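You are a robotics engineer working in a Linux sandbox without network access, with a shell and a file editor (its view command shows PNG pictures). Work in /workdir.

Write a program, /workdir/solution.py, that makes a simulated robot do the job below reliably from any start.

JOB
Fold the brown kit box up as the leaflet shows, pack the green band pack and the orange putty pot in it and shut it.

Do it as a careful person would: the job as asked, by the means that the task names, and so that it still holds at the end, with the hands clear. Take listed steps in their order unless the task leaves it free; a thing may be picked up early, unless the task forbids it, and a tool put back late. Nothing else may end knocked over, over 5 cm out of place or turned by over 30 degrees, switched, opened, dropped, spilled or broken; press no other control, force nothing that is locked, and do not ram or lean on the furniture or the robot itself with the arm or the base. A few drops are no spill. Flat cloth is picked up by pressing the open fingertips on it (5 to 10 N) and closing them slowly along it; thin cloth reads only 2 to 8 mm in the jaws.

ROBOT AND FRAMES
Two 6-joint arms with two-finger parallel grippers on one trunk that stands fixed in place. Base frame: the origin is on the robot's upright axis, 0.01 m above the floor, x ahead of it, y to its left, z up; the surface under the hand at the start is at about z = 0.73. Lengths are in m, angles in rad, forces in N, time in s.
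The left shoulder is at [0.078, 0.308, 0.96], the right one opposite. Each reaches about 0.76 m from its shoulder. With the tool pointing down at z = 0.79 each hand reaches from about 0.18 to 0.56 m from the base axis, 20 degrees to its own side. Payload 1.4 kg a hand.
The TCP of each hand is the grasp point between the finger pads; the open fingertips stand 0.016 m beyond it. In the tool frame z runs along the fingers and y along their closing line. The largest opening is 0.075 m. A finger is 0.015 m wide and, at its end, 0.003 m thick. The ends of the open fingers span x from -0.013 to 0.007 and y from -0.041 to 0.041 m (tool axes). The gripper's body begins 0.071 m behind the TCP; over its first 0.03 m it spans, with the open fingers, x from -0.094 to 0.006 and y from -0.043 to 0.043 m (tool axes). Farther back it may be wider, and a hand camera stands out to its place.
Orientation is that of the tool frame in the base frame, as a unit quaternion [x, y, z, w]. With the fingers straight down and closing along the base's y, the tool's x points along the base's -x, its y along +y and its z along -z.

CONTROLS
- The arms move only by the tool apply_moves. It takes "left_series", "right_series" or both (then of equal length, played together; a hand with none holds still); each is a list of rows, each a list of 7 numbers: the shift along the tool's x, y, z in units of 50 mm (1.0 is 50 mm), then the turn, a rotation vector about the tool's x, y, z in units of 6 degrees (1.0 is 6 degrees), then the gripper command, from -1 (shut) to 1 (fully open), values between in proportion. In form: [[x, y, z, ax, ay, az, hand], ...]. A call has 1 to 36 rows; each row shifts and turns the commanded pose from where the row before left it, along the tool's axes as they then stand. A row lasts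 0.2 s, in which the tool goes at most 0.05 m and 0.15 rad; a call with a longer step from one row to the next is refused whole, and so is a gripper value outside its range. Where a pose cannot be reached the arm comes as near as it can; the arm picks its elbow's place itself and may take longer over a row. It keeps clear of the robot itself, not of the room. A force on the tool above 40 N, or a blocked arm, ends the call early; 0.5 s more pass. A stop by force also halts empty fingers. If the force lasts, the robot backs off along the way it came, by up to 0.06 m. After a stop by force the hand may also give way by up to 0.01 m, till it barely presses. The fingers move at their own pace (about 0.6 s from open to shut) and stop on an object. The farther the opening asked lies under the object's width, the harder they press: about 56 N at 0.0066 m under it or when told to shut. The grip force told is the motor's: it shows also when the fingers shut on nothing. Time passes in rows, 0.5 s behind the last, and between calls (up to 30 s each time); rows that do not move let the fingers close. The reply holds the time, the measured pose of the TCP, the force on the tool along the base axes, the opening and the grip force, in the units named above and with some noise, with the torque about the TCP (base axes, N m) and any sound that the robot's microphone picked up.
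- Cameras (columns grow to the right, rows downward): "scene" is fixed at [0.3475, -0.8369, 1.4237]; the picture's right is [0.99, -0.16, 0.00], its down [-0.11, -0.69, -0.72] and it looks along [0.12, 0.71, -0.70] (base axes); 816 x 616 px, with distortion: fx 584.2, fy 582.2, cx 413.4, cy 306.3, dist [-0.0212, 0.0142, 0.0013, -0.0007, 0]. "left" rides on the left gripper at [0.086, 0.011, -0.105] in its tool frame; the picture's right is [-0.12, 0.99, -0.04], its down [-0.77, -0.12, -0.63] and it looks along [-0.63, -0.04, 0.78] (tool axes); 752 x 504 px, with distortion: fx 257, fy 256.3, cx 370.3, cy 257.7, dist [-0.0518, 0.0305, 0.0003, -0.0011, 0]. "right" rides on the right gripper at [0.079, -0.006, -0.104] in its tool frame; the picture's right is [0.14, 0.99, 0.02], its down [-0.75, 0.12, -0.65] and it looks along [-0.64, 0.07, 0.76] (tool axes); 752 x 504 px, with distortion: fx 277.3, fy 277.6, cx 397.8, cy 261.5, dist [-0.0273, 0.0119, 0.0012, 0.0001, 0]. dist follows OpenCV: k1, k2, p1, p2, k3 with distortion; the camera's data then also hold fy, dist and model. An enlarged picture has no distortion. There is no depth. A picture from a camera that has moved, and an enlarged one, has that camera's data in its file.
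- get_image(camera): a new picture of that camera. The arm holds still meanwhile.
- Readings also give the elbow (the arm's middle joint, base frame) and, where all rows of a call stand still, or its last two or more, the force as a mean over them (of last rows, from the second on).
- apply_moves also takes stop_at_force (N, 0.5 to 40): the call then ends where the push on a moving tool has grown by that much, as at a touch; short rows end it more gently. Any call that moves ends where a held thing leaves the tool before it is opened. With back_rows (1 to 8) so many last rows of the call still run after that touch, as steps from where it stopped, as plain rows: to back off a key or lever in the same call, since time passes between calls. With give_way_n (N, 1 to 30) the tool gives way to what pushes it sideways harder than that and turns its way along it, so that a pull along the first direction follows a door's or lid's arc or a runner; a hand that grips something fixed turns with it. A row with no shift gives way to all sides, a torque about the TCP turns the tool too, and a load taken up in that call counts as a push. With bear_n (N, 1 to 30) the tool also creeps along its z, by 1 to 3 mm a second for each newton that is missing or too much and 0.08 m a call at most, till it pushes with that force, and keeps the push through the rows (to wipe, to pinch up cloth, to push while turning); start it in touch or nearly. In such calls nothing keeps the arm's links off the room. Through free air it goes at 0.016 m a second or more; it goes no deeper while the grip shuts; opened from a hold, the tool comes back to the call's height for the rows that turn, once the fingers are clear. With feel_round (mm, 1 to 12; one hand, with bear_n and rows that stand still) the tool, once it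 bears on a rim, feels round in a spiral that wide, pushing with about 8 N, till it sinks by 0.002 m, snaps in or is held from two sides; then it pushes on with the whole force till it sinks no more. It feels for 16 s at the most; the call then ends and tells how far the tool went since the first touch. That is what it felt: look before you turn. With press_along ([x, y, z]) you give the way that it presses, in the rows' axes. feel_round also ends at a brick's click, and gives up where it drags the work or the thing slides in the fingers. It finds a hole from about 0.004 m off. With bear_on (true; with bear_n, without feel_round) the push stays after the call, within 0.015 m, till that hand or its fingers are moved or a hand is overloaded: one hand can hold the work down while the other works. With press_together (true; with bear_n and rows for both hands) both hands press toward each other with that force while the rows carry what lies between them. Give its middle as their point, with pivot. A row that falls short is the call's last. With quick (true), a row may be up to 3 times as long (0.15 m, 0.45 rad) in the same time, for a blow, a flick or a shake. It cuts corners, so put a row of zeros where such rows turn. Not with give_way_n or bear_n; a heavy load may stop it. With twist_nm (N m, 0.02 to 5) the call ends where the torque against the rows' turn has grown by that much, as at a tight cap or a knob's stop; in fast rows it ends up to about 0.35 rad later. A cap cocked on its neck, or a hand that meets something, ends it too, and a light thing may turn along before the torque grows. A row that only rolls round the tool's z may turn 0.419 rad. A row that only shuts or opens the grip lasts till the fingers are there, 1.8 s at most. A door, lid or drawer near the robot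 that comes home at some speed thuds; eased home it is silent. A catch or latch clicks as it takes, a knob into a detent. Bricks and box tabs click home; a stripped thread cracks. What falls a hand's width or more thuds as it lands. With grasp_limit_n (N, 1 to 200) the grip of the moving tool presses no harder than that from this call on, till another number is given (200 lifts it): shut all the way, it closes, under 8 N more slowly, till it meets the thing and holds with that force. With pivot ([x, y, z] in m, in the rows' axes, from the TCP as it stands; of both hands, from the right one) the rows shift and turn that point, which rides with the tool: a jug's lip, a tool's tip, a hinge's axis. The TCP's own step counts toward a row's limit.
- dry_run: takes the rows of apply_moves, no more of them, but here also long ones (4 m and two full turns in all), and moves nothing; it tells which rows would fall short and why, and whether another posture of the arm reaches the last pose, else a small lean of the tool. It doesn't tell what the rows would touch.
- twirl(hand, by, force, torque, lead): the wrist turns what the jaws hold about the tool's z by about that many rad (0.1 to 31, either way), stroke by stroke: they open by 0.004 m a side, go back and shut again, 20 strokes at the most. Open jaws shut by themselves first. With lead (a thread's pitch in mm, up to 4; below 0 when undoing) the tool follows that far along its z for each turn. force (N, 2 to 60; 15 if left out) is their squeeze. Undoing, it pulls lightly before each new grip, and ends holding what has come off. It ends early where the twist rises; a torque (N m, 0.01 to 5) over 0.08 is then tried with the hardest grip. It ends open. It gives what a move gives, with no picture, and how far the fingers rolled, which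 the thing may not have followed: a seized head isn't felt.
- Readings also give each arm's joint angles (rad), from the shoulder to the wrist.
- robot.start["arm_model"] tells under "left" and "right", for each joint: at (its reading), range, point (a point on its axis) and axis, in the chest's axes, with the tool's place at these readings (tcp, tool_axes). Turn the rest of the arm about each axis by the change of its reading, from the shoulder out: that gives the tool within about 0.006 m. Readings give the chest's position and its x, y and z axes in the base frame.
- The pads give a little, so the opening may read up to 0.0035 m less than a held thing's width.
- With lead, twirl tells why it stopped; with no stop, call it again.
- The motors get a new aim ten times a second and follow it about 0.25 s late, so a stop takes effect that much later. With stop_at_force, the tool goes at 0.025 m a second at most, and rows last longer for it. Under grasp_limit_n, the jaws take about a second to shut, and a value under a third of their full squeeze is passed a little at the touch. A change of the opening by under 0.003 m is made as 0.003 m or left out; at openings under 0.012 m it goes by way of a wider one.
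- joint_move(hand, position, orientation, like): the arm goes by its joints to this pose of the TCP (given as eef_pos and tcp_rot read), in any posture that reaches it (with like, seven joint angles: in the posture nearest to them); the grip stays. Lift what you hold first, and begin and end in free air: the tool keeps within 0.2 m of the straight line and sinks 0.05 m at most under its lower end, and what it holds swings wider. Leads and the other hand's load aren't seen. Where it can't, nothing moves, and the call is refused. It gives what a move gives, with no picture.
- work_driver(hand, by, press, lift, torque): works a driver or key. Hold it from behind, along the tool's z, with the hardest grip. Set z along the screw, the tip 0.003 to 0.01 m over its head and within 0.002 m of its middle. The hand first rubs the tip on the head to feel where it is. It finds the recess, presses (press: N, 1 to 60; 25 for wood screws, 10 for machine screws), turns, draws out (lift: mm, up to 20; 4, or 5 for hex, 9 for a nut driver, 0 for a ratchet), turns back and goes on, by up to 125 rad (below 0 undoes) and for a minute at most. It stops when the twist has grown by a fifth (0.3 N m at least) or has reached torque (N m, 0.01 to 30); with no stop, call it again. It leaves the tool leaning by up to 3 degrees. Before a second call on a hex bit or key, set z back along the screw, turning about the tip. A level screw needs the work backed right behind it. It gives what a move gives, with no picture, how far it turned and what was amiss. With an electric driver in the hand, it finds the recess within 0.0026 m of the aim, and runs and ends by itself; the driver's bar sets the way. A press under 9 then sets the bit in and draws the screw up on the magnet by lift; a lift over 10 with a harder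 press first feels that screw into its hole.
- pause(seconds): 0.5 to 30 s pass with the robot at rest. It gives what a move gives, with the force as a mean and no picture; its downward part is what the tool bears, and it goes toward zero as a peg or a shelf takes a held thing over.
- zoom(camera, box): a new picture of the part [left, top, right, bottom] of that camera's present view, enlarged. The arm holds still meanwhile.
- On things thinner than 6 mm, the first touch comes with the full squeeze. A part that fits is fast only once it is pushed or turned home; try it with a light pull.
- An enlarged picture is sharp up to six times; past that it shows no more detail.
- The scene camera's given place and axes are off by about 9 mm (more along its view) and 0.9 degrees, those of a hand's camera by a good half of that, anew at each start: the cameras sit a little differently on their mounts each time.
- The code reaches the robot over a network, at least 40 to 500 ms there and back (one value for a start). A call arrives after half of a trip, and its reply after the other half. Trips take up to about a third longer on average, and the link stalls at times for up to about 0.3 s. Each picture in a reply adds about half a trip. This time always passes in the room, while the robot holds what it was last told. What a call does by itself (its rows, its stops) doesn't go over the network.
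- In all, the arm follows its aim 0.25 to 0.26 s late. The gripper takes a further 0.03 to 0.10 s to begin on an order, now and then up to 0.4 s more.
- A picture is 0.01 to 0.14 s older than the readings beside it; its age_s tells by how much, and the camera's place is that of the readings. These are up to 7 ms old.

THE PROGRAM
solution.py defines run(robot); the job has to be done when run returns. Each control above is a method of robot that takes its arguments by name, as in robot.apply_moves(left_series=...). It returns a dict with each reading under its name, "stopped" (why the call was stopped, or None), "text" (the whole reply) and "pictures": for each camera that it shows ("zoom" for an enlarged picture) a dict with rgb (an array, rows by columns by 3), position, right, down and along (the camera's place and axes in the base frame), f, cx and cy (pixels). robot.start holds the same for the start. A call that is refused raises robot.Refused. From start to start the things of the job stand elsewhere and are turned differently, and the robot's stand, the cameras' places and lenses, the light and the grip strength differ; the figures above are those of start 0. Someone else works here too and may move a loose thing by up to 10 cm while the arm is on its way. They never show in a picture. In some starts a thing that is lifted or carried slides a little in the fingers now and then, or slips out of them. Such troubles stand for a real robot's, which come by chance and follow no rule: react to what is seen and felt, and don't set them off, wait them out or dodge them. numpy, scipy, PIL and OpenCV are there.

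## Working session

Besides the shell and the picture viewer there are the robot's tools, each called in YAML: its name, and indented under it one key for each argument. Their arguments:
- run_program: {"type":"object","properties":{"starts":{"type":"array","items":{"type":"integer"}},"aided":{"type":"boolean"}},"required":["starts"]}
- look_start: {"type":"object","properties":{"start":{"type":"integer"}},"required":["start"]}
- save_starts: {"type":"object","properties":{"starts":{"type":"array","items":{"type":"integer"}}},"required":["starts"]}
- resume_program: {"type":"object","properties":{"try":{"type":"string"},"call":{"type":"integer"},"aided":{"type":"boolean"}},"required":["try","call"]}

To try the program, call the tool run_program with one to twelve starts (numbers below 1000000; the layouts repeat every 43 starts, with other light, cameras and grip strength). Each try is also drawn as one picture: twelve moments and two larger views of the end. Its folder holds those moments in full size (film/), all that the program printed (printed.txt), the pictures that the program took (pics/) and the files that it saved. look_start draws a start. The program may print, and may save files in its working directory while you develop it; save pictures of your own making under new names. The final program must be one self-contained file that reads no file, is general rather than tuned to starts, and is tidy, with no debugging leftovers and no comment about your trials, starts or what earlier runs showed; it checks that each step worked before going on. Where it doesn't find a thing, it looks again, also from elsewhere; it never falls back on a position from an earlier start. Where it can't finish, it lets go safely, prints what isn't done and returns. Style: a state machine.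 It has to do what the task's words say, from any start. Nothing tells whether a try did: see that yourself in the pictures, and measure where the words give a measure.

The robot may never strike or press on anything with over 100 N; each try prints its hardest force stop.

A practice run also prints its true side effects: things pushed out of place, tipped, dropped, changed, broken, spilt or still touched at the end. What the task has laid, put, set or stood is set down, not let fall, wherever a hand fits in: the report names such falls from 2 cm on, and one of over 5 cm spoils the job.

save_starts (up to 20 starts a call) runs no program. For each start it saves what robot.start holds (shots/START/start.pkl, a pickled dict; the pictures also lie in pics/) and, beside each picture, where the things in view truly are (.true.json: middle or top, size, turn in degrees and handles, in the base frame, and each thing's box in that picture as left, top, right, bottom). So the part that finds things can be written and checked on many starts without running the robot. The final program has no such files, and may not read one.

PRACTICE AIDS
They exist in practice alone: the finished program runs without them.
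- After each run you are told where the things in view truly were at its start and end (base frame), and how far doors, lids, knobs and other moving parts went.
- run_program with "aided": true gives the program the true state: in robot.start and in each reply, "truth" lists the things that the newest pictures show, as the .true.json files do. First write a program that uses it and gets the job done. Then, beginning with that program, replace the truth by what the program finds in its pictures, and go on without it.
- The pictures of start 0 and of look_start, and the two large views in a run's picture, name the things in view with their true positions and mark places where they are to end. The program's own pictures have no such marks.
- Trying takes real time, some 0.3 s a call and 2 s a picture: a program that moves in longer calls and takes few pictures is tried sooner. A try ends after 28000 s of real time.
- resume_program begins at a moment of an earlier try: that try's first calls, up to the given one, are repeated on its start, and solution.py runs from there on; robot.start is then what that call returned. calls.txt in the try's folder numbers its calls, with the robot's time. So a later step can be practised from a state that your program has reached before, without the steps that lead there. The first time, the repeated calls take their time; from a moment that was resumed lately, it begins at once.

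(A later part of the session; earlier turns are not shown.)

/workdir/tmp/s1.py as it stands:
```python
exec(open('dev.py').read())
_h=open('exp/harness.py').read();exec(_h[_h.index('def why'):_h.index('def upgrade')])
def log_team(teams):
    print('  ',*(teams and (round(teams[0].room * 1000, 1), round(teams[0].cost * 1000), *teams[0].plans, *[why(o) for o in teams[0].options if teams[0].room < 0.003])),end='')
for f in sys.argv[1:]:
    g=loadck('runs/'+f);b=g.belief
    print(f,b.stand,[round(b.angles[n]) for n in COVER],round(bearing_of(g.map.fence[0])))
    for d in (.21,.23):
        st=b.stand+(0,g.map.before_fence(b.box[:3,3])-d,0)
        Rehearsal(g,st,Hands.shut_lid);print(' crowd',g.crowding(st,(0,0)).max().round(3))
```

```bash
cd /workdir && cat src/g_strokes.py
```

```text
# ----------------------------------------------------------------------------
# Strokes: where a hand is, in the box's frame, at each angle of the panel that it folds
# ----------------------------------------------------------------------------

PLAY = 4 * MM
FINGER = 3 * MM
AJAR = 0.04
FRONT = ("front", "rim", "inner")
FRONT_EARS = ("near front ear", "far front ear")
ROLLED = {"front": 89, "rim": 57, "inner": 122, "near": 88, "far": 88, "near front ear": 90, "far front ear": 90}
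COVER = ("back", "lid", "flap")
LID = ("lid",)


def folds_at(hinges, keys, angle):
    """The angles of some hinges, between their keys, when they add up to this angle."""
    return {name: np.interp(angle, np.sum(keys, 1), key) for name, key in zip(hinges, np.transpose(keys))}


class Plan:
    """A way to use a hand: the panels that its fingers may touch, distances of its own to be kept,
    and further poses and openings that the other hand must leave room for."""

    touching, spare, poses = (), (), ()


class Still(Plan):
    """A hand that stays where it is."""

    cost, spare = 0, [AMPLE]

    def __init__(self, hand, pose, gap):
        self.hand, self.poses = hand, [(pose, gap)]

    def __repr__(self):
        return "Still"

    def stands(self, box):
        return []


class Hold(Plan):
    """Shut fingers that press flat card onto the table."""

    height, gap, rise = HALF_CARD, SHUT, 0.03

    def __init__(self, hand, force, folds, x, y, yaw, lean_x, lean_y):
        self.folds = folds
        rot = spin((-lean_y, lean_x, 0), 1) @ attitude(yaw)
        self.hand, self.force, self.spot, self.tip = hand, force, np.array([x, y, 0]), lowest_tip(rot)
        self.local = tip_pose(self.spot + self.height * Z, rot, self.tip)
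        self.cost = (5 + (lean_x ** 2 + lean_y ** 2) / 160) * MM

    def __repr__(self):
        return f"Hold {self.hand} {(self.spot[:2]*1000).round()} lean {np.degrees(-self.local[:2,2]).round()} x {self.local[:2,0]}"

    def hover(self, box):
        return shifted(box @ self.local, self.rise * Z), self.gap

    def stands(self, box):
        yield box @ self.local, self.gap, (), pressing(self.hand, box @ self.local, -self.force * Z, self.tip)
        yield *self.hover(box), ()
        if self.folds:
            yield box @ self.local, SHUT, self.folds


class Pin(Hold):
    """Parted fingers, leaning away from a cloth, slide off the flap, gather the cloth and press it onto the table."""

    gap, rise, touching = 0.06, 0.05, ("cloth",)

    def __init__(self, start, length, *attitude):
        super().__init__("right", 10, (), *start, *attitude)
        self.length, self.cost = length, (attitude[2] - 29) ** 2 / 12 * MM

    def stands(self, box):
        return [*super().stands(box), (box @ shifted(self.local, -self.length * Y), self.gap, ())]


class Peer(Plan):
    """An open hand that shows its camera a target from above."""

    def __init__(self, hand, target, turn, sway, height, back, lean, higher):
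        way = unit((target - SHOULDER[hand]) * [1, 1, 0])
        bearing = bearing_of(way)
        rot = spin(way, sway) @ attitude(bearing + turn, bearing + 180, lean)
        self.hand, self.pose = hand, tip_pose(target - way * back + (height + higher) * Z, rot)
        self.cost = (abs(back) + higher) / 10 + abs(lean) * 0.1 * MM

    def __repr__(self):
        return "Peer"

    def stands(self, box):
        return [(self.pose, OPEN, ())]


class Stroke(Plan):
    """The jaws stand across the hinge of a base panel; the outer finger is the one beyond it."""

    radius = 38 * MM
    pushes = 0.0
    berth, lift = 8 * MM, 0.04

    def __init__(self, stages, base, hand, flip, pitch, along):
        self.stages, self.base, self.hand, self.flip, self.along = stages, PANELS[base], hand, flip, along
        across = flip * self.base.outward
        self.upright = spin(self.base.outward, pitch) @ np.array([np.cross(Z, across), across, -Z]).T
        self.cost = pitch ** 2 / 130 * MM + abs(along) * 0.03
        self.text = f"{type(self).__name__} {hand} {base} at{along*1000:.0f} f{flip:.0f} p{pitch:.0f}"

    def __repr__(self):
        return self.text + f" g{(getattr(self,'gap',0) or 0)*1000:.0f}"

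    def attitude(self, lean):
        return spin(self.base.axis, lean) @ self.upright

    def outer_tip(self, gap):
        return lowest_tip(self.upright, self.flip * gap / 2)

    def inner_tip(self, gap):
        return self.outer_tip(-gap)

    def command(self, box, angle, force):
        """The pose and opening under which the working finger pushes with this force."""
        point, rot, gap, way = self.station(angle)
        pose = box @ tip_pose(point + way * [1, 1, 0] * PLAY * min(force, 1), rot, self.tip(gap))
        return pressing(self.hand, pose, box[:3, :3] @ way * force, self.tip(gap)), gap

    def clear(self, box, angle, back, up=0.0):
        """The pose and opening with the working finger drawn back from the card."""
        point, rot, gap, way = self.station(angle)
        return box @ tip_pose(point - unit(way * [1, 1, 0]) * back + up * Z, rot, self.tip(gap)), gap

    def stands(self, box):
        for angle, force in self.stages:
            yield *self.clear(box, angle, 0), self.angles(angle), self.command(box, angle, force)[0]
        for stand in (self.hover(box, 0), self.hover(box)):
            yield *stand, self.angles(self.stages[0][0])

    def hover(self, box, up=0.035):
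        return self.clear(box, self.stages[0][0], self.berth, up)

    def progress(self, box, pose, gap, near):
        tip, angles = apply(inverse(box) @ pose, self.tip(gap)), near + np.arange(-40, 21)
        misses = [np.linalg.norm(point + way * [1, 1, 0] * PLAY - tip)
                  for point, _, _, way in map(self.station, angles)]
        return angles[np.argmin(misses)], min(misses)


class Push(Stroke):
    """The outer finger carries the edge of the last of some hinged panels up and over."""

    def __init__(self, stages, hinges, keys, depth, hand, flip, pitch, along, gap, lean=-7):
        super().__init__(stages, hinges[-1], hand, flip, pitch, along)
        self.lean, self.gap, self.hinges, self.depth = lean, gap, hinges, depth
        self.pushes = stages[0][1]
        self.keys, self.tip = np.array(keys, float), self.outer_tip
        self.touching = hinges + tuple(name for name in PANELS if name.endswith(" ear") and PANELS[name].parent in hinges)
        if hinges == LID:
            self.touching, self.berth, self.lift = COVER, 25 * MM, 0.1

    def angles(self, angle):
        return folds_at(self.hinges, self.keys, angle)

    def station(self, angle):
        pose, rot = panel_frame(self.hinges[-1], self.angles(angle)), self.attitude(self.lean)
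        edge = apply(pose, self.base.spot(self.base.length, self.along, -HALF_CARD))
        depth = np.interp(angle, (60, 90), (min(self.depth, 14 * MM), 14 * MM))
        point = edge - depth * spin(self.base.axis, max(angle, 90 + self.lean)) @ self.base.outward
        return point, rot, self.gap, spin(self.base.axis, max(angle, 90 - angle / 3)) @ Z


class Prise(Push):
    """The outer fingertip presses against the cut edge of flat card and lifts it by friction."""

    def station(self, angle):
        return *super().station(angle)[:3], spin(self.base.axis, 90 + max(angle - 16, -angle / 4)) @ Z


class Hoist(Push):
    """The outer finger's face pushes the front wall upright low down, where its upper creases do not give way."""

    def __init__(self, *choices):
        super().__init__(*choices)
        self.touching, self.berth, self.lift, self.gap = FRONT, 62 * MM, 0.09, OPEN

    def station(self, angle):
        point, *others = super().station(angle)
        return np.maximum(point, (-1, -1, 0.03)), *others


class Poke(Stroke):
    """The tips of shut fingers follow the outside of back wall, lid and flap; the keys' numbers stand for angles.

    A key is a panel, the tips' distances in mm from its hinge and off its outer face, the three
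    angles, the hand's lean to the front and its force.
    """

    touching = COVER + FRONT

    def __init__(self, keys, gap, hand, flip, pitch, along, sway):
        super().__init__([(number, key[-1]) for number, key in enumerate(keys)], "lid", hand, flip, pitch, along)
        self.keys, self.gap, self.sway = keys, gap, sway
        self.cost += abs(along) * 0.3 + sway ** 2 * 10 * MM
        self.text += f' s{sway:.1f}'

    def tip(self, gap):
        return TIP - self.flip * gap / 2 * Y

    def between(self, number, column):
        first = min(int(number), len(self.keys) - 2)
        a, b = (np.array(column(key), float) for key in self.keys[first:first + 2])
        return a + (b - a) * (number - first)

    def angles(self, number):
        return dict(zip(COVER, self.between(number, lambda key: key[3])))

    def station(self, number):
        def spot(key):
            pose = panel_frame(key[0], self.angles(number))
            point = apply(pose, PANELS[key[0]].spot(key[1] * MM, 0, -key[2] * MM - HALF_CARD - FINGER))
            return point + self.along * X, pose[:3, 2]

        point, way = self.between(number, spot)
        lean = self.between(number, lambda key: key[4])
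        return point, self.attitude(lean) @ spin(Y, self.sway * (abs(lean) - 30)), self.gap, way

    def hover(self, box, up=0.035):
        return self.clear(box, 0, 0, up)

    def leg(self, first, last):
        """The stages from one key to another."""
        return [(number, self.between(number, lambda key: key[5])) for number in np.arange(first, last + 0.1, 0.25)]


class Tuck(Stroke):
    """The straight edge of the outer finger takes an ear round; it starts low, to spare the side."""

    radius = 42 * MM

    def __init__(self, stages, ear, side_angle, hand, pitch, lean, turn, gap):
        self.name, self.ear, self.side = ear, PANELS[ear], PANELS[ear].parent
        flip = PANELS[self.side].axis @ self.ear.outward
        super().__init__(stages, self.side, hand, flip, flip * pitch, 0.0)
        self.touching, self.tip, self.side_angle = (ear, self.side), self.outer_tip, side_angle
        self.lean, self.gap, self.turned = lean, gap, spin(Z, -flip * turn) @ self.upright
        self.cost += abs(turn) * 0.2 * MM + (lean + 9) * MM + 0.3 * (gap - AJAR)
        self.text += f" t{turn:.0f} l{lean:.0f}"

    def angles(self, angle):
        rest = self.side_angle
        sides = rest, min(rest + 7, 96), min(rest + 5, 91.5), min(rest, 91.5)
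        return {self.side: np.interp(angle, (0, 15, 60, 100), sides), self.name: angle}

    def station(self, angle):
        pose = panel_frame(self.name, self.angles(angle))
        way, outward = pose[:3, 2], pose[:3, :3] @ self.ear.outward
        rot = spin(self.base.axis, np.interp(angle, (110, 155), (self.lean, 9))) @ self.turned
        height = np.interp(angle, (20, 60, 125, 155), (20 * MM, 28 * MM, 18 * MM, 14 * MM))
        length = (0.048 - height) / -rot[2, 2]
        edge = np.array([(0.007, self.flip * back * (FINGER + 0.2 * up), TIP[2] - up)
                         for up in (length, 0) for back in (0, 1)])
        edge = (edge - self.tip(0)) @ rot.T
        spot = apply(pose, self.ear.spot(self.radius, 0, -HALF_CARD) + 20 * MM * self.base.outward)
        point = np.linalg.solve([way, outward, Z], [way @ spot - (edge @ way).max(),
                                                    outward @ (spot - edge[0]), height])
        return point, rot, self.gap, way

    def hover(self, box, up=0.06):
        overhang = min(up, 0.035) / np.tan(np.radians(min(self.side_angle, 90)))
        return self.clear(box, self.stages[0][0], 11 * MM + overhang, up)


class Roll(Push):
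    """The inner finger takes the inner wall over and down while the outer one backs the front wall."""

    def __init__(self, stages, keys, hand, flip, pitch, along, lean):
        super().__init__(stages, FRONT, keys, None, hand, flip, pitch, along, None, lean)
        self.tip, self.touching = self.inner_tip, FRONT + FRONT_EARS
        self.berth = np.interp(stages[0][0], (35, 75), (21, 8)) * MM

    def station(self, angle):
        pose = panel_frame("inner", self.angles(angle))
        lean = self.lean * np.interp(angle, (90, 150, 180, 235, 268), (0.5, 1, 1, 0.45, 0))
        across = spin(self.base.axis, lean) @ Y
        radius = np.interp(angle, (100, 150, 215, 250), (29, 39, 39, 30)) * MM
        point = apply(pose, self.base.spot(radius, self.along, -HALF_CARD))
        point = point + across * np.interp(angle - lean, (150, 200), (FINGER, 0))
        wall = PANELS["front"].hinge[1] + HALF_CARD + np.interp(angle, (90, 150, 200, 250), (50 * MM, 25 * MM, 14 * MM, 3 * MM))
        wall = max(wall, apply(pose, self.base.hinge)[1] + 6 * MM)
        way = spin(self.base.axis, np.clip(min(self.angles(angle)["front"] + 100, 180), angle - 30, 1.5 * angle - 45)) @ Z
        return point, self.attitude(lean), np.clip((wall - point[1]) / across[1], 13 * MM, OPEN), way


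class Unroll(Stroke):
    """Shut fingers push a half-rolled wall open by its edge and press it flat; the keys' numbers stand for angles."""

    touching, gap = FRONT + FRONT_EARS, SHUT

    def __init__(self, now, hand, flip, pitch, along):
        super().__init__(list(enumerate((1, 2, 3, 3, 7))), "inner", hand, flip, pitch, along)
        self.keys, self.tip = np.array([now, (now[0] / 2, *now[1:]), (0, *now[1:]), (0, 10, 40), (0, 0, 0)]), self.outer_tip

    def angles(self, number):
        return {name: np.interp(number, range(5), key) for name, key in zip(FRONT, self.keys.T)}

    def station(self, number):
        edge = apply(panel_frame("inner", self.angles(number)), self.base.spot(self.base.length, self.along, HALF_CARD))
        way = spin(X, np.interp(number, (2, 3, 4), (0, -25, -90))) @ Y
        return edge - 14 * MM * np.cross(X, way) - 2 * FINGER * way[1] * Y, self.upright, SHUT, way


class Clasp(Stroke):
    """The jaws pinch the rolled wall together."""

    gap = 0.03

    def __init__(self, hand, flip, pitch, along):
        super().__init__((), "inner", hand, flip, pitch, along)
        self.touching, self.pitch = FRONT + FRONT_EARS, pitch

    def pose(self, box, up=0.0):
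        return box @ tip_pose((self.along, 78 * MM, 32 * MM + up), self.attitude(-1))

    def hover(self, box, up=0.055):
        return self.pose(box, up), self.gap

    def stands(self, box):
        return [(self.pose(box, up), 0.02, ROLLED) for up in (0, 0.04)]


class Chock(Hold):
    """Of two parted fingers the lower one stands on the floor, clear of its slots; the upper one meets the inner wall."""

    gap = 13 * MM

    def __init__(self, hand, force, x, *attitude):
        super().__init__(hand, force, (), x, 0.05, *attitude)
        rot = self.local[:3, :3]
        upward = np.sign(rot[2, 1])
        self.tip = lowest_tip(rot, -upward * self.gap / 2)
        self.local = tip_pose(self.spot + self.height * Z, rot, self.tip)
        fingers = apply(self.local, hand_parts(self.gap)[:2])
        self.cost = self.cost / 3 + 3 * max(fingers[..., 1].max() - fingers[:, :4, 1].max(), 0)
        self.cost += 0.1 * np.maximum((0.68, 0.5) - upward * rot[1:, 1], 0).sum()

    def stands(self, box):
        return [(shifted(pose, -5 * MM * box[:3, 1]), gap, ROLLED, *commands) for pose, gap, _, *commands in super().stands(box)]


class Press(Hold):
    """The flat ends of shut fingers press on the ridge of the rolled wall."""

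    height = 57.5 * MM

    def __init__(self, hand, x, *attitude):
        super().__init__(hand, 27, (), x, 0.075, *attitude)
        rot = self.local[:3, :3]
        self.touching, self.tip, self.local = FRONT + FRONT_EARS, TIP, tip_pose(self.spot + self.height * Z, rot)
        breadth = np.abs(rot[1, :2]) @ (11 * MM, 2 * FINGER)
        self.cost = self.cost / 2 + 4 * (12.6 * MM - breadth) + 0.1 * max(-rot[1, 2] - 0.09, 0)


class Grip(Stroke):
    """The jaws hold a wall upright by its faces."""

    def __init__(self, angles, wall, hand, flip, pitch, along):
        super().__init__((), wall, hand, flip, pitch, along)
        self.wall, self.touching, self.overhang = wall, (wall,), 30 * MM * np.cos(np.radians(angles[wall]))

    def pose(self, box, out=0.0, up=0.0):
        return box @ tip_pose(self.base.spot(out, self.along, 26 * MM + up), self.upright)

    def hover(self, box, up=0.045):
        return self.pose(box, self.overhang, up), AJAR

    def stands(self, box):
        return [(*self.hover(box, up), ()) for up in (0, 0.045)]


class Clamp(Stroke):
    """The jaws hold the box by the top of its finished front wall, leaning away from the lid."""

    touching = FRONT + FRONT_EARS
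    force, tip, gap, rise = 3, TIP, 0.032, 0.04

    def __init__(self, folds, hand, flip, pitch, along, lean):
        super().__init__((), "front", hand, flip, pitch, along)
        self.folds, self.spot = folds, np.array([along, 78 * MM, 42 * MM])
        self.local = tip_pose(self.spot, self.attitude(-lean))
        self.cost += lean * 0.3 * MM
        self.text += f" l{lean:.0f}"

    def hover(self, box):
        return shifted(box @ self.local, self.rise * Z), self.gap

    def stands(self, box):
        return [(box @ self.local, self.gap, self.folds), (*self.hover(box), ())]
```

```bash
cd /workdir && sed -n 1,330p src/h_skills.py
```

```text
# ----------------------------------------------------------------------------
# Handling card
# ----------------------------------------------------------------------------

PITCH = (-38, 38)
SIGNS = (1, -1)
ON_FLOOR = (-65, 65), (-65, 65)
ON_LID = (-65, 65), (-230, -160)
ANYWHERE = (-76, 76), (-200, 170)
BEHIND_WALL = (-65, 65), (-200, 40)
ELASTIC = 11.5
EARS_BENT_BACK = -12
ANY_COVER = {"back": (8, 22, 36, 50, 64, 78, 89), "lid": (16, 31, 46, 61, 76, 90)}
ROLLING = [(74, 40, 15), (84, 48, 20), (88, 50, 42), (88, 45, 82), (90, 55, 125)]
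UNROLLED = {"front": (13, 27, 41, 54), "rim": (24,), "inner": (15, 35, 55, 73)}
LET_GO = {"front": (27, 41, 54, 88), "rim": (35, 75), "inner": (20, 45, 68, 104)}


def off_line(stroke, hold):
    """The cost of the turning moment that a stroke's first push has about the holding fingers."""
    return abs((hold.spot - stroke.base.spot(0, stroke.along)) @ stroke.base.axis) * 0.025 * stroke.pushes


class Hands(Rig):
    """The ways in which the robot handles the box."""

    keep = 0.64

    def __init__(self, robot):
        super().__init__(robot)
        self.rehearsed = []

    def choose(self, *search):
        if self.rehearsed:
            log('planned', *self.rehearsed[0])
            return self.rehearsed.pop(0)
        room, plans = roomiest(*search)
        if room < TIGHT:
            raise NoRoom("the hands have no room for the next step")
        return plans

    def families(self, kind, given, choices, bounds, boxes=None):
        """The families of plans of a kind: one for each combination of the choices."""
        boxes = [self.belief.box] if boxes is None else boxes

        @functools.lru_cache
        def spaces(hand, touching):
            return [self.space(hand, touching, True, box) for box in boxes]

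        def stands(plan):
            return ((space, *stand) for space in spaces(plan.hand, plan.touching) for stand in plan.stands(space.box))

        return [(functools.partial(kind, *given, *choice), bounds, stands) for choice in itertools.product(*choices)]

    def holds(self, area, force, folds, boxes=None):
        """The ways to hold the box down within an area, given in mm, among them the present hold."""
        area, found = np.array(area) * MM, []
        for hand in HANDS:
            way = area.mean(1) - apply(inverse(self.belief.box), SHOULDER[hand])[:2]
            bearing = bearing_of(way)
            lean = -unit(way) * np.interp(np.linalg.norm(way), (0.42, 0.65), (0, 30))
            bounds = [*area, (bearing - 120, bearing + 120), *((mid - 35, mid + 35) for mid in lean)]
            found += self.families(Hold, (hand, force, folds), [], bounds, boxes)
        if self.hold and (np.abs(self.hold.spot[:2] - area.mean(1)) < np.ptp(area, axis=1) / 2 + MM).all():
            self.hold.cost, self.hold.force, self.hold.folds = 0, force, folds
            found += self.families(lambda: self.hold, (), [], [])
        return found

    def home_in(self, hand, place):
        """Brings a hand to a place that is given relative to the box, and looks till it is there."""
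        for _ in range(3):
            pose, gap = place(self.belief.box)
            self.travel(hand, pose, gap)
            self.look(hand)
            if np.linalg.norm(apply(place(self.belief.box)[0], TIP) - apply(pose, TIP)) < 6 * MM:
                return
        raise Trouble("the hand does not find its place over the box")

    def take_places(self, strokes, area, force, folds=()):
        """Chooses a stroke, holds the box down for it and brings the other hand over its start."""
        stroke, hold = self.choose(strokes, self.holds(area, force, folds), off_line)
        if hold is not self.hold:
            self.lift_off()
            self.hold_down(hold)
        self.home_in(stroke.hand, stroke.hover)
        return stroke

    def hold_down(self, hold):
        hand = hold.hand
        self.park(OTHER[hand])
        self.home_in(hand, hold.hover)
        self.land(hand, self.belief.box @ hold.local)
        self.felt_height(hand, hold.tip, hold.height, 11 * MM)
        self.hold, hold.pose = hold, self.belief.box @ hold.local
        self.move(hand, [self.brace(0 * Z)], 0.01)
        self.where(hand)
        self.belief.loosen_box(3 * MM, 1)

    def brace(self, push):
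        """The holding hand's command against a push that is given in the box's frame."""
        hold = self.hold
        force = -0.7 * self.belief.box[:3, :3] @ (push * [1, 1, 0]) - hold.force * Z
        return pressing(hold.hand, hold.pose, force, hold.tip)

    def lift_off(self):
        if self.hold:
            hold, self.hold = self.hold, None
            pose = self.pose(hold.hand)
            self.move(hold.hand, [pose, hold.gap, hold.gap, shifted(pose, (hold.rise + 0.01) * Z)], 0.015)
            self.belief.loosen_box(4 * MM, 1.5)

    def lower(self, stroke):
        """Brings the fingers down beside the card."""
        hand, box = stroke.hand, self.belief.box
        trim = self.settle(hand, stroke.hover(box)[0])
        self.move(hand, [shifted(stroke.hover(box, up)[0], trim) for up in (0.03, 0)], 0.015, stop_at_force=GUARD)
        log('lowered', round(self.lag(hand)[2] * 1000))
        if self.lag(hand)[2] > 10 * MM:
            raise Trouble("the fingers came down on the card")

    def work(self, stroke, stages, step=0.012):
        """Runs a stroke through these angles and forces, with the holding hand bracing against it."""
        box, rows = self.belief.box, []
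        for angle, force in stages:
            rows.append({stroke.hand: stroke.command(box, angle, force),
                         self.hold.hand: self.brace(stroke.station(angle)[3] * force)})
        self.move_together(rows, step)

    def drive(self, stroke, angle, goal, force):
        """Takes a stroke on to the goal, pushing harder as long as the finger falls behind."""
        hand, most = stroke.hand, 2.5 * force + 1
        for _ in range(int((goal - angle) / 6) + 6):
            aim = min(angle + 16, goal)
            self.work(stroke, [((angle + aim) / 2, force), (aim, force)])
            angle, miss = stroke.progress(self.belief.box, self.pose(hand), self.gap(hand), aim)
            log('drive', round(aim), round(angle), round(force, 1), round(miss * 1000))
            ang(self,hand)
            if angle > goal - 3 or miss > 0.4 * stroke.radius:
                break
            force = np.clip(force + 150 * stroke.radius * np.radians(aim - angle), 0, most)
        return min(angle, goal), force

    def ease_off(self, stroke, angle, force, rest):
        """Lets the crease set, follows the card back to where it rests, and lifts the hand."""
        self.call("pause", seconds=4)
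        self.where(stroke.hand)
        ang(self,stroke.hand)
        self.work(stroke, [(angle + (rest - angle) * share, min(force, 3) * (1 - share))
                           for share in np.linspace(0.1, 1, 7)], 0.02)
        self.move(stroke.hand, [stroke.clear(self.belief.box, rest, 10 * MM, up) for up in (0, stroke.lift)], 0.02)
        self.belief.loosen_box(4 * MM, 2)

    def rests(self, peaks):
        """Where creases come to rest after being folded to these angles."""
        return {name: max(angle - ELASTIC, 0) * self.keep for name, angle in peaks.items()}

    def pushes(self, kind, stages, hinges, keys, depth=0.0):
        panel = PANELS[hinges[-1]]
        edge = [(p - panel.hinge) @ panel.axis for p in panel.outline
                if (p - panel.hinge) @ panel.outward > panel.length - MM]
        along = (-0.015, 0.015) if "front" in hinges else (min(edge) + 18 * MM, max(edge) - 18 * MM)
        return self.families(kind, (stages, hinges, keys, depth), [HANDS, SIGNS], [PITCH, along, (0.055 if hinges == LID else AJAR, OPEN)])

    def prise(self, hinges, keys, spots, force, peak=42):
        stages = [(angle, force) for angle in np.linspace(0, peak, 7)]
        stroke = self.take_places(self.pushes(Prise, stages[::6], hinges, keys), spots, 18 if hinges == LID else 24)
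        hand, belief = stroke.hand, self.belief
        self.land(hand, stroke.hover(belief.box, 0)[0])
        tip = stroke.tip(stroke.gap)
        self.felt_height(hand, tip, -HALF_CARD)
        inward = -stroke.base.outward
        for back, push in ((7 * MM, 0), (2 * MM, 1.5), (-PLAY, 3), (-PLAY, 6), (-PLAY, force + 1)):
            pose = stroke.clear(belief.box, 0, back)[0]
            self.move_together([{hand: pressing(hand, pose, belief.box[:3, :3] @ (push * inward - 0.6 * force * Z), tip),
                                 OTHER[hand]: self.brace(push * inward)}], 0.01)
        self.where(hand)
        self.expected = stroke.angles(peak * 0.36)
        self.work(stroke, stages[:3], 0.008)
        self.work(stroke, stages[3:], 0.02)
        reached, _ = stroke.progress(belief.box, self.pose(hand), self.gap(hand), peak + 36)
        self.expected = self.rests(stroke.angles(reached))
        self.ease_off(stroke, *stages[-1], peak * 0.36)
        self.look(hand)

    def push(self, hinges, keys, spots, peak, force, kind=Push):
        belief = self.belief
        start = sum(belief.angles[name] for name in hinges)
        panel = PANELS[hinges[-1]]
        depth = apply(panel_frame(hinges[-1], belief.angles), panel.spot(panel.length))[2] - 2 * MM
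        stages = [(start, force), (max(start, 90), 4), (peak, 4)]
        stroke = self.take_places(self.pushes(kind, stages, hinges, keys, depth), spots, 24, folds_at(hinges, keys, peak))
        self.lower(stroke)
        self.expected = self.rests(stroke.angles(peak))
        self.expected.update({name: EARS_BENT_BACK for name in stroke.touching if name.endswith(" ear")})
        if start < 60:
            self.work(stroke, [(angle, np.interp(angle, (25, 60), (force, force * 0.6)))
                               for angle in np.linspace(start, 60, 8)])
        self.where(stroke.hand)
        ang(self,stroke.hand)
        angle, force = self.drive(stroke, max(start, 60), peak, force * 0.45)
        self.ease_off(stroke, angle, force, sum(self.rests(stroke.angles(angle)).values()))
        self.look(stroke.hand)
        return angle

    def tuck(self, ear, spots, peak):
        belief, side = self.belief, PANELS[ear].parent
        start = belief.angles[ear]
        stages = [(start, 1), (max(start, 45), 2), (95, 1.5), (peak, 1.5)]
        strokes = self.families(Tuck, (stages, ear, belief.angles[side]), [HANDS],
                                [(-30, 25), (-9, -2), (-20, 30), (AJAR, OPEN)])
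        stroke = self.take_places(strokes, spots, 18)
        self.lower(stroke)
        self.expected = {ear: ANY_ANGLE}
        if start < 50:
            self.work(stroke, [(angle, 1.5) for angle in np.linspace(start, 50, 8)], 0.012)
        self.where(stroke.hand)
        ang(self,stroke.hand)
        angle, force = self.drive(stroke, max(start, 50), peak, 1.2)
        self.ease_off(stroke, angle, force, self.rests({ear: angle})[ear])
        belief.expect(side, min(belief.angles[side], 81), 6)
        self.look(*HANDS)
        return angle

    def roll(self, spots):
        """Rolls the inner wall over the ears, and keeps it there till its tabs have clicked."""
        belief = self.belief
        clasp, chock = self.choose(
            self.families(Clasp, ("left",), [SIGNS], [(-20, 20), (-0.025, 0.025)]),
            self.families(Chock, ("right", 15), [], [(-0.065, 0.065), (-180, 180), (-35, 35), (-45, -10)]))
        now = np.array([belief.angles[name] for name in FRONT])
        taut = np.minimum(now / self.keep + ELASTIC, ROLLING[-1])
        keys = [now, taut] + [np.maximum(taut, key) for key in ROLLING if (key > taut).any()]
        given = [(sum(now), 1), (150, 3), (185, 3), (270, 0)], keys, clasp.hand, clasp.flip, clasp.pitch, clasp.along
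        stroke = self.take_places(self.families(Roll, given, [], [(-16, -8)]), spots, 18)
        self.lower(stroke)
        before = belief.angles
        try:
            self.roll_over(stroke, sum(now), np.clip(sum(taut), 150, 185))
            self.move_together([{clasp.hand: (clasp.pose(belief.box), 0.012), chock.hand: self.brace(0 * Z)}],
                               0.008, grasp_limit_n=35)
            self.pinch(clasp)
            self.clinch(clasp, chock)
        finally:
            for name in ROLLED:
                belief.expect(name, before[name], 4)
            self.note_tabs()
        self.look(*HANDS)

    def note_tabs(self):
        """After a click the front of the box is finished; without one the wall may have sprung open."""
        self.expected = {} if self.clicked else LET_GO
        if self.clicked:
            self.locked = tuple(ROLLED)
            for name in ROLLED:
                self.belief.expect(name, {"rim": 81, "inner": 99}.get(name, 89.5), 0.5)

    def roll_over(self, stroke, start, taut):
        """Takes the inner wall down between the sides; where it jams on the ears, it eases off and tries harder."""
        hand, box = stroke.hand, self.belief.box
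        self.work(stroke, [(angle, np.interp(angle, (start, taut), (1, 3))) for angle in np.linspace(start, taut, 9)])
        self.where(hand)
        fine(self,hand,*ROLLED)
        for most in (14, 18, 22, 25):
            angle, force = taut, 3.5
            while angle < 240 and force < most:
                aim = angle + 12
                self.work(stroke, [(aim, force)], 0.008)
                angle, miss = stroke.progress(box, shifted(self.pose(hand), 0.35 * MM * force * Z), self.gap(hand), aim)
                log('drive', round(aim), round(angle), round(force, 1), round(miss * 1000))
                ang(self,hand)
                if miss > 16 * MM:
                    raise Trouble("the finger has slipped off the inner wall")
                force = max(force + 0.3 * (aim - angle - 3), 1)
            fine(self,hand,*ROLLED)
            if angle >= 240:
                return
            self.work(stroke, [(angle, 3), (170, 1), (155, 0), (155, 0)], 0.008)
            self.where(hand)
            taut = 150
        raise Trouble("the inner wall jams")

    def unroll(self, spots):
        """Opens a half-rolled wall, which would drag the ears along if it were raised as it is."""
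        now = [self.belief.angles[name] for name in FRONT]
        stroke = self.take_places(self.families(Unroll, (now,), [HANDS, SIGNS], [PITCH, (-0.015, 0.015)]), spots, 20)
        self.lower(stroke)
        self.expected = UNROLLED
        self.work(stroke, stroke.stages)
        self.call("pause", seconds=4)
        fine(self,stroke.hand,*ROLLED)
        self.move(stroke.hand, [stroke.clear(self.belief.box, 4, -0.02, up) for up in (0.025, 0.08)], 0.015)
        self.belief.loosen_box(4 * MM, 2)
        self.look(stroke.hand)

    def pinch(self, clasp):
        hand = clasp.hand
        for name, value in ROLLED.items():
            self.belief.expect(name, value, 2)
        self.move(hand, [SHUT, SHUT, SHUT], grasp_limit_n=35)
        self.where(hand)
        fine(self,hand,*ROLLED)
        if not 4 * MM < self.gap(hand) < 21 * MM or np.linalg.norm(self.lag(hand)) > 18 * MM:
            raise Trouble("the jaws do not hold the rolled wall")

    def bear_down(self, hand, pose, forces):
        self.move(hand, [pressing(hand, shifted(pose, -0.2 * MM * force * Z), -force * Z) for force in forces], 0.008)

    def come_over(self, plan):
        """Brings a hand over its place while the other one hides much of the box."""
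        self.travel(plan.hand, *plan.hover(self.belief.box))
        with contextlib.suppress(Unseen):
            self.look(plan.hand)

    def presses(self, hands):
        return self.families(Press, (), [hands], [(-0.06, 0.06), (-180, 180), (-30, 30), (-10, 20)])

    def wedging(self, chock, push, down):
        """The command that pushes at the inner wall: from the floor, or without a downward force from just above it."""
        hand, box = chock.hand, self.belief.box
        ahead = min(apply(inverse(box) @ self.pose(hand), chock.tip)[1] - chock.spot[1], 16 * MM) + 2 * MM
        pose = box @ shifted(chock.local, (0, ahead, 0 if down else 6 * MM))
        return pressing(hand, pose, push * box[:3, 1] - down * Z, chock.tip)

    def seat(self, clasp, chock):
        """Pushes the foot of the inner wall home against the pinching hand, treads on the floor behind it and lets go."""
        hand, pose = clasp.hand, self.pose(clasp.hand)
        foot = apply(inverse(pose) @ self.belief.box, chock.spot)
```

```bash
cd /workdir && awk -F'[# ]' '$2>=440 && $2<=760' runs/096_start86/log.txt | cut -c1-220 | grep -v '^#[0-9]* *[0-9.]* *fit' | head -150
```

```text
#442 planned Prise right far wing at-3 f1 p12 g68 Hold left [ -44. -160.] lean [-5.  9.] x [0.8 0.6]
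#453 t925.7 left tip [ -45.9 -160.2    1.8] lag [-3.8  3.7  6.4] F [-3.6  5.7  6.4] gap 0.0 43.1 tilt [-5.1  8.9]
#453 felt -0.7
#454 t927.5 left tip [ -51.4 -155.2   -5.2] lag [ 32.9 -24.9  30. ] F [-0.  -0.9 24.3] gap 0.0 43.2 tilt [-4.4  8.7]
#460 t937.6 right tip [ 106.7 -203.4    3.8] lag [-1.6 -1.9  2.9] F [ 1.3 -4.4 11.1] gap 67.9 0.0 tilt [  6.9 -11.5]
#460 felt -0.9
#465 t943.0 right tip [  90.5 -204.8    1.1] lag [66.7  6.3 -4.1] F [ 9.8 -0.4  5.3] gap 68.9 6.1 tilt [  7.4 -11. ]
#468 t950.5 right tip [  30.8 -207.2   32.9] lag [ 0.5  2.1 -4.5] F [ 3.9  0.5 -2.1] gap 68.1 0.2 tilt [18.3 -9.9]
#471 CK wings t954
#471 stand [366.  -5.  -0.] 11.9 0
#471 planned Prise right far wing at-3 f1 p12 g62 Hold left [ -44. -160.] lean [-5.  9.] x [0.8 0.6]
#478 t963.7 right tip [ 107.7 -201.2    3. ] lag [-3.5  2.3  4. ] F [-1.8 -1.1  9.2] gap 61.9 0.0 tilt [  7.1 -12.1]
#478 felt -0.2
#483 t969.1 right tip [  93.  -203.     0.5] lag [73.4  9.2 -5.4] F [16.  -1.6  7. ] gap 63.2 6.9 tilt [  7.4 -11.7]
#486 t976.6 right tip [  26.9 -208.7   33.1] lag [-0.   1.4 -5. ] F [ 5.1 -0.2 -2.3] gap 61.9 0.1 tilt [19.8 -9.9]
#489 CK wings t980
#489 stand [367.  -6.  -1.] 10.6 0
#489 planned Prise right far wing at-3 f1 p12 g61 Hold left [ -44. -160.] lean [-5.  9.] x [0.8 0.6]
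#496 t989.5 right tip [ 109.2 -201.     2.8] lag [-3.  2.  4.] F [-4.7 -0.5  8.7] gap 61.9 0.1 tilt [  6.8 -12.4]
#496 felt -0.1
#501 t995.3 right tip [  92.3 -203.1    0.5] lag [79.5 10.6 -6.8] F [18.8  0.3  7.8] gap 63.4 7.2 tilt [  7.6 -11.7]
#504 t1002.7 right tip [  20.2 -208.9   34.7] lag [-0.9  2.4 -4.6] F [ 6.2 -0.4 -2. ] gap 61.9 0.0 tilt [21.2 -9.7]
#507 CK wings t1007
#507 stand [370.  -8.  -2.] 9.9 0
#507 planned Prise right far wing at-3 f1 p11 g47 Hold left [ -44. -160.] lean [-5.  9.] x [0.8 0.6]
#514 t1015.5 right tip [ 115.8 -201.5    1.8] lag [-3.7  3.7  3.9] F [-4.1  0.   7.8] gap 46.8 0.0 tilt [  7.  -11.6]
#514 felt 0.1
#519 t1021.4 right tip [  99.2 -202.3   -0.8] lag [86.4 12.7 -8.7] F [20.   1.   7.4] gap 48.6 8.4 tilt [  7.7 -10.6]
#522 t1029.0 right tip [  89.7 -207.2   26.1] lag [ 70.    5.  -10.2] F [15.5 -0.9  2.4] gap 48.1 6.4 tilt [ 7.4 -9.4]
#525 CK wings t1033
#525 stand [372. -11.  -4.] 8.7 0
#525 planned Push right far wing at-2 f1 p18 g54 Hold left [ -44. -160.] lean [-5.  9.] x [0.8 0.6]
#530 lowered -1
#531 t1043.2 right tip [  80.2 -203.5   32.8] lag [23.1 -1.2 -4.3] F [ 9.3 -2.5  0.8] gap 54.6 2.8 tilt [  6.1 -18.2]
#532 drive 76 74 2.7 2
#533 drive 90 92 2.9 2
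#534 drive 108 116 2.7 2
#535 drive 132 136 1.9 3
#536 drive 152 155 1.5 2
#537 t1053.0 right tip [  32.9 -204.8   18.4] lag [ 6.8  1.4 -0.2] F [ 3.3 -2.4  3.1] gap 54.1 0.9 tilt [  6.  -17.8]
#540 CK wings t1056
#540 stand [373. -12.  -4.] 12.7 0
#540 planned Push right far wing at0 f1 p4 g40 Hold left [ -65. -208.] lean [-10.  22.] x [0.1 0.9]
#551 t1075.2 left tip [ -67.  -212.4    3.8] lag [-3.   4.1  7.9] F [-3.3  6.9  6.4] gap 0.0 43.2 tilt [-9.4 22.1]
#551 felt -0.5
#552 t1077.4 left tip [ -72.9 -206.5   -4.2] lag [ 31.6 -47.4  35.7] F [ 1.9 -4.6 21.9] gap 0.0 42.7 tilt [-8.6 21.7]
#557 lowered -1
#557 t1085.8 right tip [  76.3 -206.6   36.1] lag [-3.9 -1.5 -0.9] F [-0.   0.4  1.8] gap 40.0 0.0 tilt [ 7.  -4.2]
#558 drive 105 125 2.7 3
#559 drive 141 151 0.7 2
#560 drive 167 170 0.0 2
#561 t1094.3 right tip [  35.9 -208.2    9. ] lag [-1.4 -1.8 -2.3] F [ 1.5 -2.7  4.3] gap 40.0 0.1 tilt [ 6.6 -4. ]
#564 CK wings t1098
#564 stand [395.  -8.   6.] 10.5 0
#564 roomiest 17.9 1 Grip left near at-0 f-1 p0 g0
#569 t1116.4 left tip [-94.1   2.8  28.5] lag [-2.5  3.2  2.6] F [-3.3  4.8  1.1] gap 2.3 29.2 tilt [-0.1  0.8]
#570 t1118.3 left tip [-74.  -10.3  29.5] lag [-1.6  2.2  1.7] F [-3.3  4.1 -0. ] gap 2.3 29.7 tilt [-0.4  1. ]
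#570 t1118.3 right tip [ -76.2 -468.3  226.1] lag [-3.2  1.9 -4.7] F [ 3.4 -2.4  2.7] gap 40.0 0.0 tilt [-10.2   6.6]
#573 planned Prise right near wing at2 f-1 p-18 g61 Hold left [ -18. -178.] lean [-6. 27.] x [-0.9  0.2]
#583 t1133.4 left tip [ -14.9 -178.8    2. ] lag [-4.1  3.3  8.6] F [-0.3  1.6  6.9] gap 0.0 43.3 tilt [-6.1 27.6]
#583 felt 0.5
#584 t1135.8 left tip [ -16.  -170.9   -6.2] lag [ 13.5 -65.8  46.3] F [ 2.4 -7.  21.5] gap 0.0 43.0 tilt [-6.3 26.2]
#589 t1143.6 right tip [-112.4 -203.4    2.7] lag [-5.2  1.1 -0.3] F [-2.8 -9.5 22.8] gap 60.8 0.1 tilt [ -6.3 -18.4]
#589 felt -0.5
#594 t1149.1 right tip [-107.4 -204.5    1.9] lag [-72.1  16.1 -15.4] F [-18.3  -6.   25.6] gap 62.1 5.9 tilt [ -5.2 -18. ]
#597 t1156.6 right tip [ -44.3 -213.4   37.1] lag [-5.   3.  -4.1] F [ 0.1 -0.  -2.7] gap 61.1 0.1 tilt [-17.2 -15.8]
#600 CK wings t1160
#600 stand [391. -14.   5.] 10.7 0
#600 planned Prise right near wing at3 f-1 p-18 g51 Hold left [ -18. -178.] lean [-6. 27.] x [-0.9  0.2]
#605 t1168.2 right tip [-118.2 -202.4    1.8] lag [-5.5  0.6 -0.4] F [ -2.9 -11.3  28.1] gap 49.9 0.1 tilt [ -6.1 -18.1]
#605 felt -0.9
#610 t1173.5 right tip [-113.1 -203.8    0.9] lag [-78.2  18.  -17.3] F [-15.5  -8.2  27.1] gap 51.2 6.8 tilt [ -5.2 -17.9]
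#613 t1181.0 right tip [ -43.6 -214.5   37.5] lag [-4.1  2.5 -4.1] F [ 0.9  0.  -2.3] gap 49.9 0.1 tilt [-18.5 -15.3]
#616 CK wings t1185
#616 stand [388. -11.   7.] 11.1 0
#616 planned Prise right near wing at3 f-1 p-19 g49 Hold left [ -18. -178.] lean [-6. 27.] x [-0.9  0.2]
#621 t1193.0 right tip [-119.1 -202.9    1.7] lag [-5.5  0.1 -0.5] F [ -2.9 -10.6  25.7] gap 49.9 0.1 tilt [ -6.2 -18.7]
#621 felt -0.6
#626 t1199.5 right tip [-114.7 -204.9    0.9] lag [-84.5  19.6 -18.5] F [-15.6  -7.   27.5] gap 48.9 7.3 tilt [ -5.  -18.8]
#629 t1207.1 right tip [ -38.4 -217.    38.7] lag [-3.   2.2 -3.6] F [ 1.1 -0.9 -4.2] gap 47.6 0.0 tilt [-19.6 -15.2]
#632 CK wings t1211
#632 stand [382.  -6.   8.] 10.2 0
#632 planned Prise right near wing at3 f-1 p-18 g45 Hold left [ -18. -178.] lean [-6. 27.] x [-0.9  0.2]
#637 t1219.7 right tip [-119.9 -201.6    1.8] lag [-4.6  3.3 -0.1] F [-1.7 -5.  16.3] gap 44.5 0.0 tilt [ -6.3 -18.6]
#637 felt -0.2
#642 t1225.8 right tip [-114.3 -203.3    1.2] lag [-89.2  23.4 -20.6] F [-20.4  -4.5  21.9] gap 46.0 7.9 tilt [ -5.6 -18.1]
#645 t1233.4 right tip [ -35.3 -218.4   39.7] lag [-4.2  2.5 -4.3] F [-0.  -1.  -3.9] gap 44.5 0.1 tilt [-20.8 -14.3]
#648 CK wings t1237
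#648 stand [380.  -5.   9.] 9.9 0
#648 planned Prise right near wing at3 f-1 p-18 g42 Hold left [ -18. -178.] lean [-6. 27.] x [-0.9  0.2]
#653 t1245.2 right tip [-123.  -202.8    1.3] lag [-6.   1.  -0.5] F [-2.  -9.2 22.2] gap 41.3 0.0 tilt [ -5.9 -18.3]
#653 felt -0.5
#658 TEXT stopped in row 5 (right hand): the force on the tool passed its limit at 41 N (the readings are from after the stop); the commanded pose is now the measured one ['stopped in row 5 (right hand): the force on the
#658 TROUBLE a move was cut short
#665 roomiest 22.1 2 Peer
#668 roomiest 26.1 2 Peer
#670 item green 1.0 [548.  21. 764.] 93
#670 item orang 0.93 [ 590. -105.  763.] 0
#670 stand [374.  -2.  10.] 10.3 0
#670 planned Prise right near wing at3 f-1 p-19 g45 Hold left [  -2. -185.] lean [-7. 26.] x [-0.9  0.3]
#681 t1335.1 left tip [   2.4 -187.7    2.1] lag [-0.6  0.2  6.9] F [1.  0.  8.3] gap 0.0 43.4 tilt [-6.2 26.6]
#681 felt 0.3
#682 t1337.5 left tip [   1.7 -179.2   -7. ] lag [ 13.7 -70.7  45.2] F [ 1.3 -6.  24.3] gap 0.0 42.9 tilt [-6.7 25.2]
#688 t1345.9 right tip [-118.6 -203.6    2.1] lag [-2.5 -0.7  1.8] F [-0.9 -7.6 17.7] gap 45.5 0.0 tilt [ -5.8 -18.8]
#688 felt -0.7
#693 t1352.0 right tip [-104.2 -207.2    2.4] lag [-83.6  22.6 -20.4] F [-17.9  -1.5  13.2] gap 47.1 8.1 tilt [ -7.1 -18.2]
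#696 t1359.5 right tip [ -26.9 -222.    44.7] lag [-0.1  1.1  0. ] F [-0.3 -0.2 -2.5] gap 45.5 0.1 tilt [-21.8 -14.9]
#699 CK wings t1363
#699 stand [367.   2.  11.] 9.1 0
#699 planned Prise right near wing at3 f-1 p-19 g50 Hold left [  -2. -185.] lean [-7. 26.] x [-0.9  0.3]
#704 t1371.3 right tip [-117.2 -203.     2.5] lag [-1.9 -0.9  0.2] F [-1.8 -2.9 10.5] gap 50.4 0.0 tilt [ -6.1 -18.7]
#704 felt -0.3
#709 t1377.8 right tip [ -99.4 -207.1    2.9] lag [-87.6  25.1 -22.5] F [-24.3  -1.2  19.2] gap 52.0 9.2 tilt [ -7.5 -18.4]
#712 t1385.5 right tip [ -18.4 -224.7   46.2] lag [ 0.3  0.3 -0.4] F [-0.4 -1.5 -2.4] gap 50.4 0.1 tilt [-23.1 -14.7]
```

```bash
cd /workdir && cat S && cat tmp/s5.py && cat exp/harness.py | head -120
```

```text
#!/usr/bin/env python3
"""one summary per start of a run"""
import sys,glob,re
for d in sorted(glob.glob(f'/workdir/runs/{sys.argv[1]}_*'),key=lambda s:int(s.split('start')[1])):
    L=open(d+'/log.txt').read().split('\n');st=None;out=[];n=0
    for l in L:
        m=re.match(r'#(\d+) CK (\w+)',l)
        if m and m[2]!=st: out.append(f'{m[2]}@{m[1]}');st=m[2]
        if 'TROUBLE' in l: out.append('['+l.replace('TROUBLE ','').replace('the ','')[:45]+']')
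        if 'Error' in l: out.append(l[:90])
    print(d.split('start')[1],' '.join(out),open(d+'/printed.txt').read().strip()[:150])
exec(open('tmp/s1.py').read().split('for f in sys')[0])
for f in ('094_start50/ck496.pkl',):
    g=loadck('runs/'+f);b=g.belief
    Rehearsal(g,b.stand,lambda h:h.push(FRONT[:1], HINGE, ((-65, 65), (-65, 0)), 86, 4.5, Hoist));print()


import pickle, os, time, traceback, copy, base64
np.set_printoptions(precision=1,suppress=True,linewidth=200)
VERB=1;SHOW=None
_log=open('log.txt','w');_N=[0];_T={}
def log(*a): print(f'#{_N[0]}',*a,file=_log,flush=True)
_NAMES={'right side':'near','left side':'far','back wall':'back','front wall':'front','wall top':'rim','inner wall':'inner','lid':'lid','lid flap':'flap','right lid wing':'near wing','left lid wing':'far wing','right back ear':'near back ear','left back ear':'far back ear','right front ear':'near front ear','left front ear':'far front ear','brown kit box':'B'}
def _short(n): return ''.join(w[0] for w in n.split()) if ' ' in n else n
_S={}
def _new(n,v):
    if abs(_S.get(n,0)-v)>2: _S[n]=v;return True
def _truth(r):
    T={}
    for t in r.get('truth') or []:
        n=t['name'].replace('brown kit box ','');T[_NAMES.get(n,n)]=t
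    return T
_call=Rig.call
def call(self,control,**a):
    r=_call(self,control,**a);_N[0]+=1
    if control in('get_image','zoom'): _T.update(_truth(r))
    elif control!='dry_run':
        ex=[l for l in r['text'].split('\n') if not l.startswith(('stops so','left_','right_','time_s','chest','left joints','right joints'))]
        if ex or r['stopped']: log('TEXT',r['stopped'],ex)
    return r
Rig.call=call
def where(self,*hands):
    Bi=inverse(self.belief.box)
    for h in hands: log(f't{self.reply["time_s"]}',h,'tip',apply(Bi@self.pose(h),TIP)*1000,'lag',Bi[:3,:3]@self.lag(h)*1000,'F',Bi[:3,:3]@self.reply[h+'_ft_force'],'gap',round(self.gap(h)*1000,1),self.reply[h+'_gripper_force'],'tilt',np.degrees((Bi@self.pose(h))[:2,2]*-1))
Rig.where=where
def _vget(self):
    d={k:v for k,v in self.__dict__.items() if k not in('smooth','debug','rgb','hidden','contrast')}
    d['jpg']=cv2.imencode('.jpg',self.rgb,[cv2.IMWRITE_JPEG_QUALITY,96,cv2.IMWRITE_JPEG_SAMPLING_FACTOR,cv2.IMWRITE_JPEG_SAMPLING_FACTOR_444])[1];d['hid']=cv2.imencode('.png',self.hidden)[1];return d
def _vset(d):
    v=View.__new__(View);d=dict(d);v.rgb=cv2.imdecode(d.pop('jpg'),1);v.hidden=cv2.imdecode(d.pop('hid'),0);v.__dict__.update(d);v.smooth=cv2.GaussianBlur(v.rgb.astype(np.float32),(0,0),0.8)+8;return v
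def report(belief,views,folds,share,found):
    pickle.dump(dict(belief=copy.deepcopy(belief.__dict__),views=[_vget(v) for v in views],truth=dict(_T),folds=folds),open(f'fit{_N[0]:03d}.pkl','wb'))
    A=found.angles
    s=' '.join(f"{_short(n)}={A[n]:.0f}"+(f"~{found.doubt(n):.0f}" if found.doubt(n)>3 else '')+(f"/{_T[n]['now']:.0f}" if n in _T else '') for n in HINGES if n in folds or n in _T and abs(A[n]-_T[n]['now'])>4)
    b=_T.get('B')
    log('fit',''.join(v.name[0] for v in views),f'{share:.2f}',(found.box[:2,3]*1000).round(0),f'{found.yaw:.0f}',*(['d',((found.box[:3,3]-b['centre'])*1000).round(0),round((found.yaw-b['yaw'])%360-180),f"tilt{b['tilt']}" if b['tilt'] else ''] if b else []),s,*_moved())
    _T.clear()
def _moved():
    t=_T.get('blue shorts')
    if t:
        c=np.array(t['centre'][:2])*1000;_S.setdefault('sh0',c)
        if np.abs(c-_S.setdefault('sh',c)).max()>4: _S['sh']=c;yield f"SHORTS {c-_S['sh0']}"
def report_item(item,pose,share):
    t=_T.get(item.name)
    if pose is not None: log('item',item.name[:5],round(share,2),(pose[:3,3]*1000).round(),round(bearing_of(pose[:3,0])),*([np.array(t['centre'])*1000,t['yaw'],t.get('tilt')] if t else []))
def checkpoint(g,state):
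    g.state=state and state.__name__;g.__dict__.pop('survey',0);save(g,g.state)
    if g.state==globals().get('UNTIL',0): raise SystemExit
class _P(pickle.Pickler):
    def persistent_id(s,o):
        if o is _ROBOT[0]: return ('robot',)
        if isinstance(o,View): return ('view',_vget(o))
        if isinstance(o,type) and globals().get(o.__name__) is o and o.__module__==__name__: return ('cls',o.__name__)
class _U(pickle.Unpickler):
    def persistent_load(s,p): return _ROBOT[0] if p[0]=='robot' else _vset(p[1]) if p[0]=='view' else globals()[p[1]]
_ROBOT=[None]
def save(obj,tag=''):
    with open(f'ck{_N[0]:03d}.pkl','wb') as f: _P(f).dump((obj,_N[0]))
    log('CK',tag,f't{obj.reply["time_s"]:.0f}')
def restore(robot,path):
    _ROBOT[0]=robot;obj,_N[0]=_U(open('/workdir/runs/'+path,'rb')).load();return obj
def run(robot):
    _ROBOT[0]=robot
    try: main(robot)
    except SystemExit: pass
    except Exception: log(traceback.format_exc())
def main(robot):
    if 'FAKE' in globals() or not CK: g=Job(robot)
    else:
        g=restore(robot,CK);g.call('pause',seconds=.5);g.survey=getattr(g,g.state)
    g.run()
def ang(g,*cams):
    if not VERB: return
    for c in cams: g.call('get_image',camera=c)
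    s=' '.join(f"{_short(n)}={_T[n]['now']:.1f}" for n in HINGES if n in _T and _new(n,_T[n]['now']));_T.clear();log(f't{g.reply["time_s"]}',s)
def fine(g,cam,*names):
    g.call('get_image',camera=cam);log('A',*(f"{_short(n)}={_T[n]['now']:.0f}" for n in names or FRONT+('near','far') if n in _T));_T.clear()
_REH=[0];_ri=Rehearsal.__init__
def _rinit(*a):
    _REH[0]=1
    try: _ri(*a)
    finally: _REH[0]=0
Rehearsal.__init__=_rinit
def log_team(teams):
    if not _REH[0] or 'FAKE' in globals() and teams and teams[0].room<0: log('rehearsed' if _REH[0] else 'roomiest', *(teams and (round(teams[0].room * 1000, 1), round(teams[0].cost * 1000), *teams[0].plans, *[why(o) for o in teams[0].options if teams[0].room < 0])))
def why(o):
    out=[]
    for k,(sp,pose,gap,an,*c) in enumerate(o.family[2](o.plan)):
        r=sp.rooms(pose,gap,an).min();i,j=np.unravel_index(sp.last.argmin(),sp.last.shape);q,m=sp.reach(pose);m=m.min();mc=min([sp.reach(x)[1].min()+.004 for x in c]+[1])
        if min(r,mc)<.003: out.append(f"{k}:{min(r,mc)*1000:.0f} "+('cmd' if mc<r else f'q{np.degrees(q).round()}' if m<=r else f"p{i}-{(list(PANELS)+list('P0123456789abcdefghijklmnopqrstuvwxyz'*9))[j]}" if sp.last.min()<=r else 'table'))
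    return out
def upgrade(b):
    if 'left play' not in b.part:
        n=len(b.mean);b.mean=np.r_[b.mean,np.zeros(12)];c=np.zeros((n+12,)*2);c[:n,:n]=b.cov;c[n:,n:]=np.eye(12)*1e-8;b.cov=c
        b.part['left play']=n+np.arange(6);b.part['right play']=n+6+np.arange(6)
    return b
_restore=restore
def restore(*a):
    g=_restore(*a);upgrade(g.belief);return g
```

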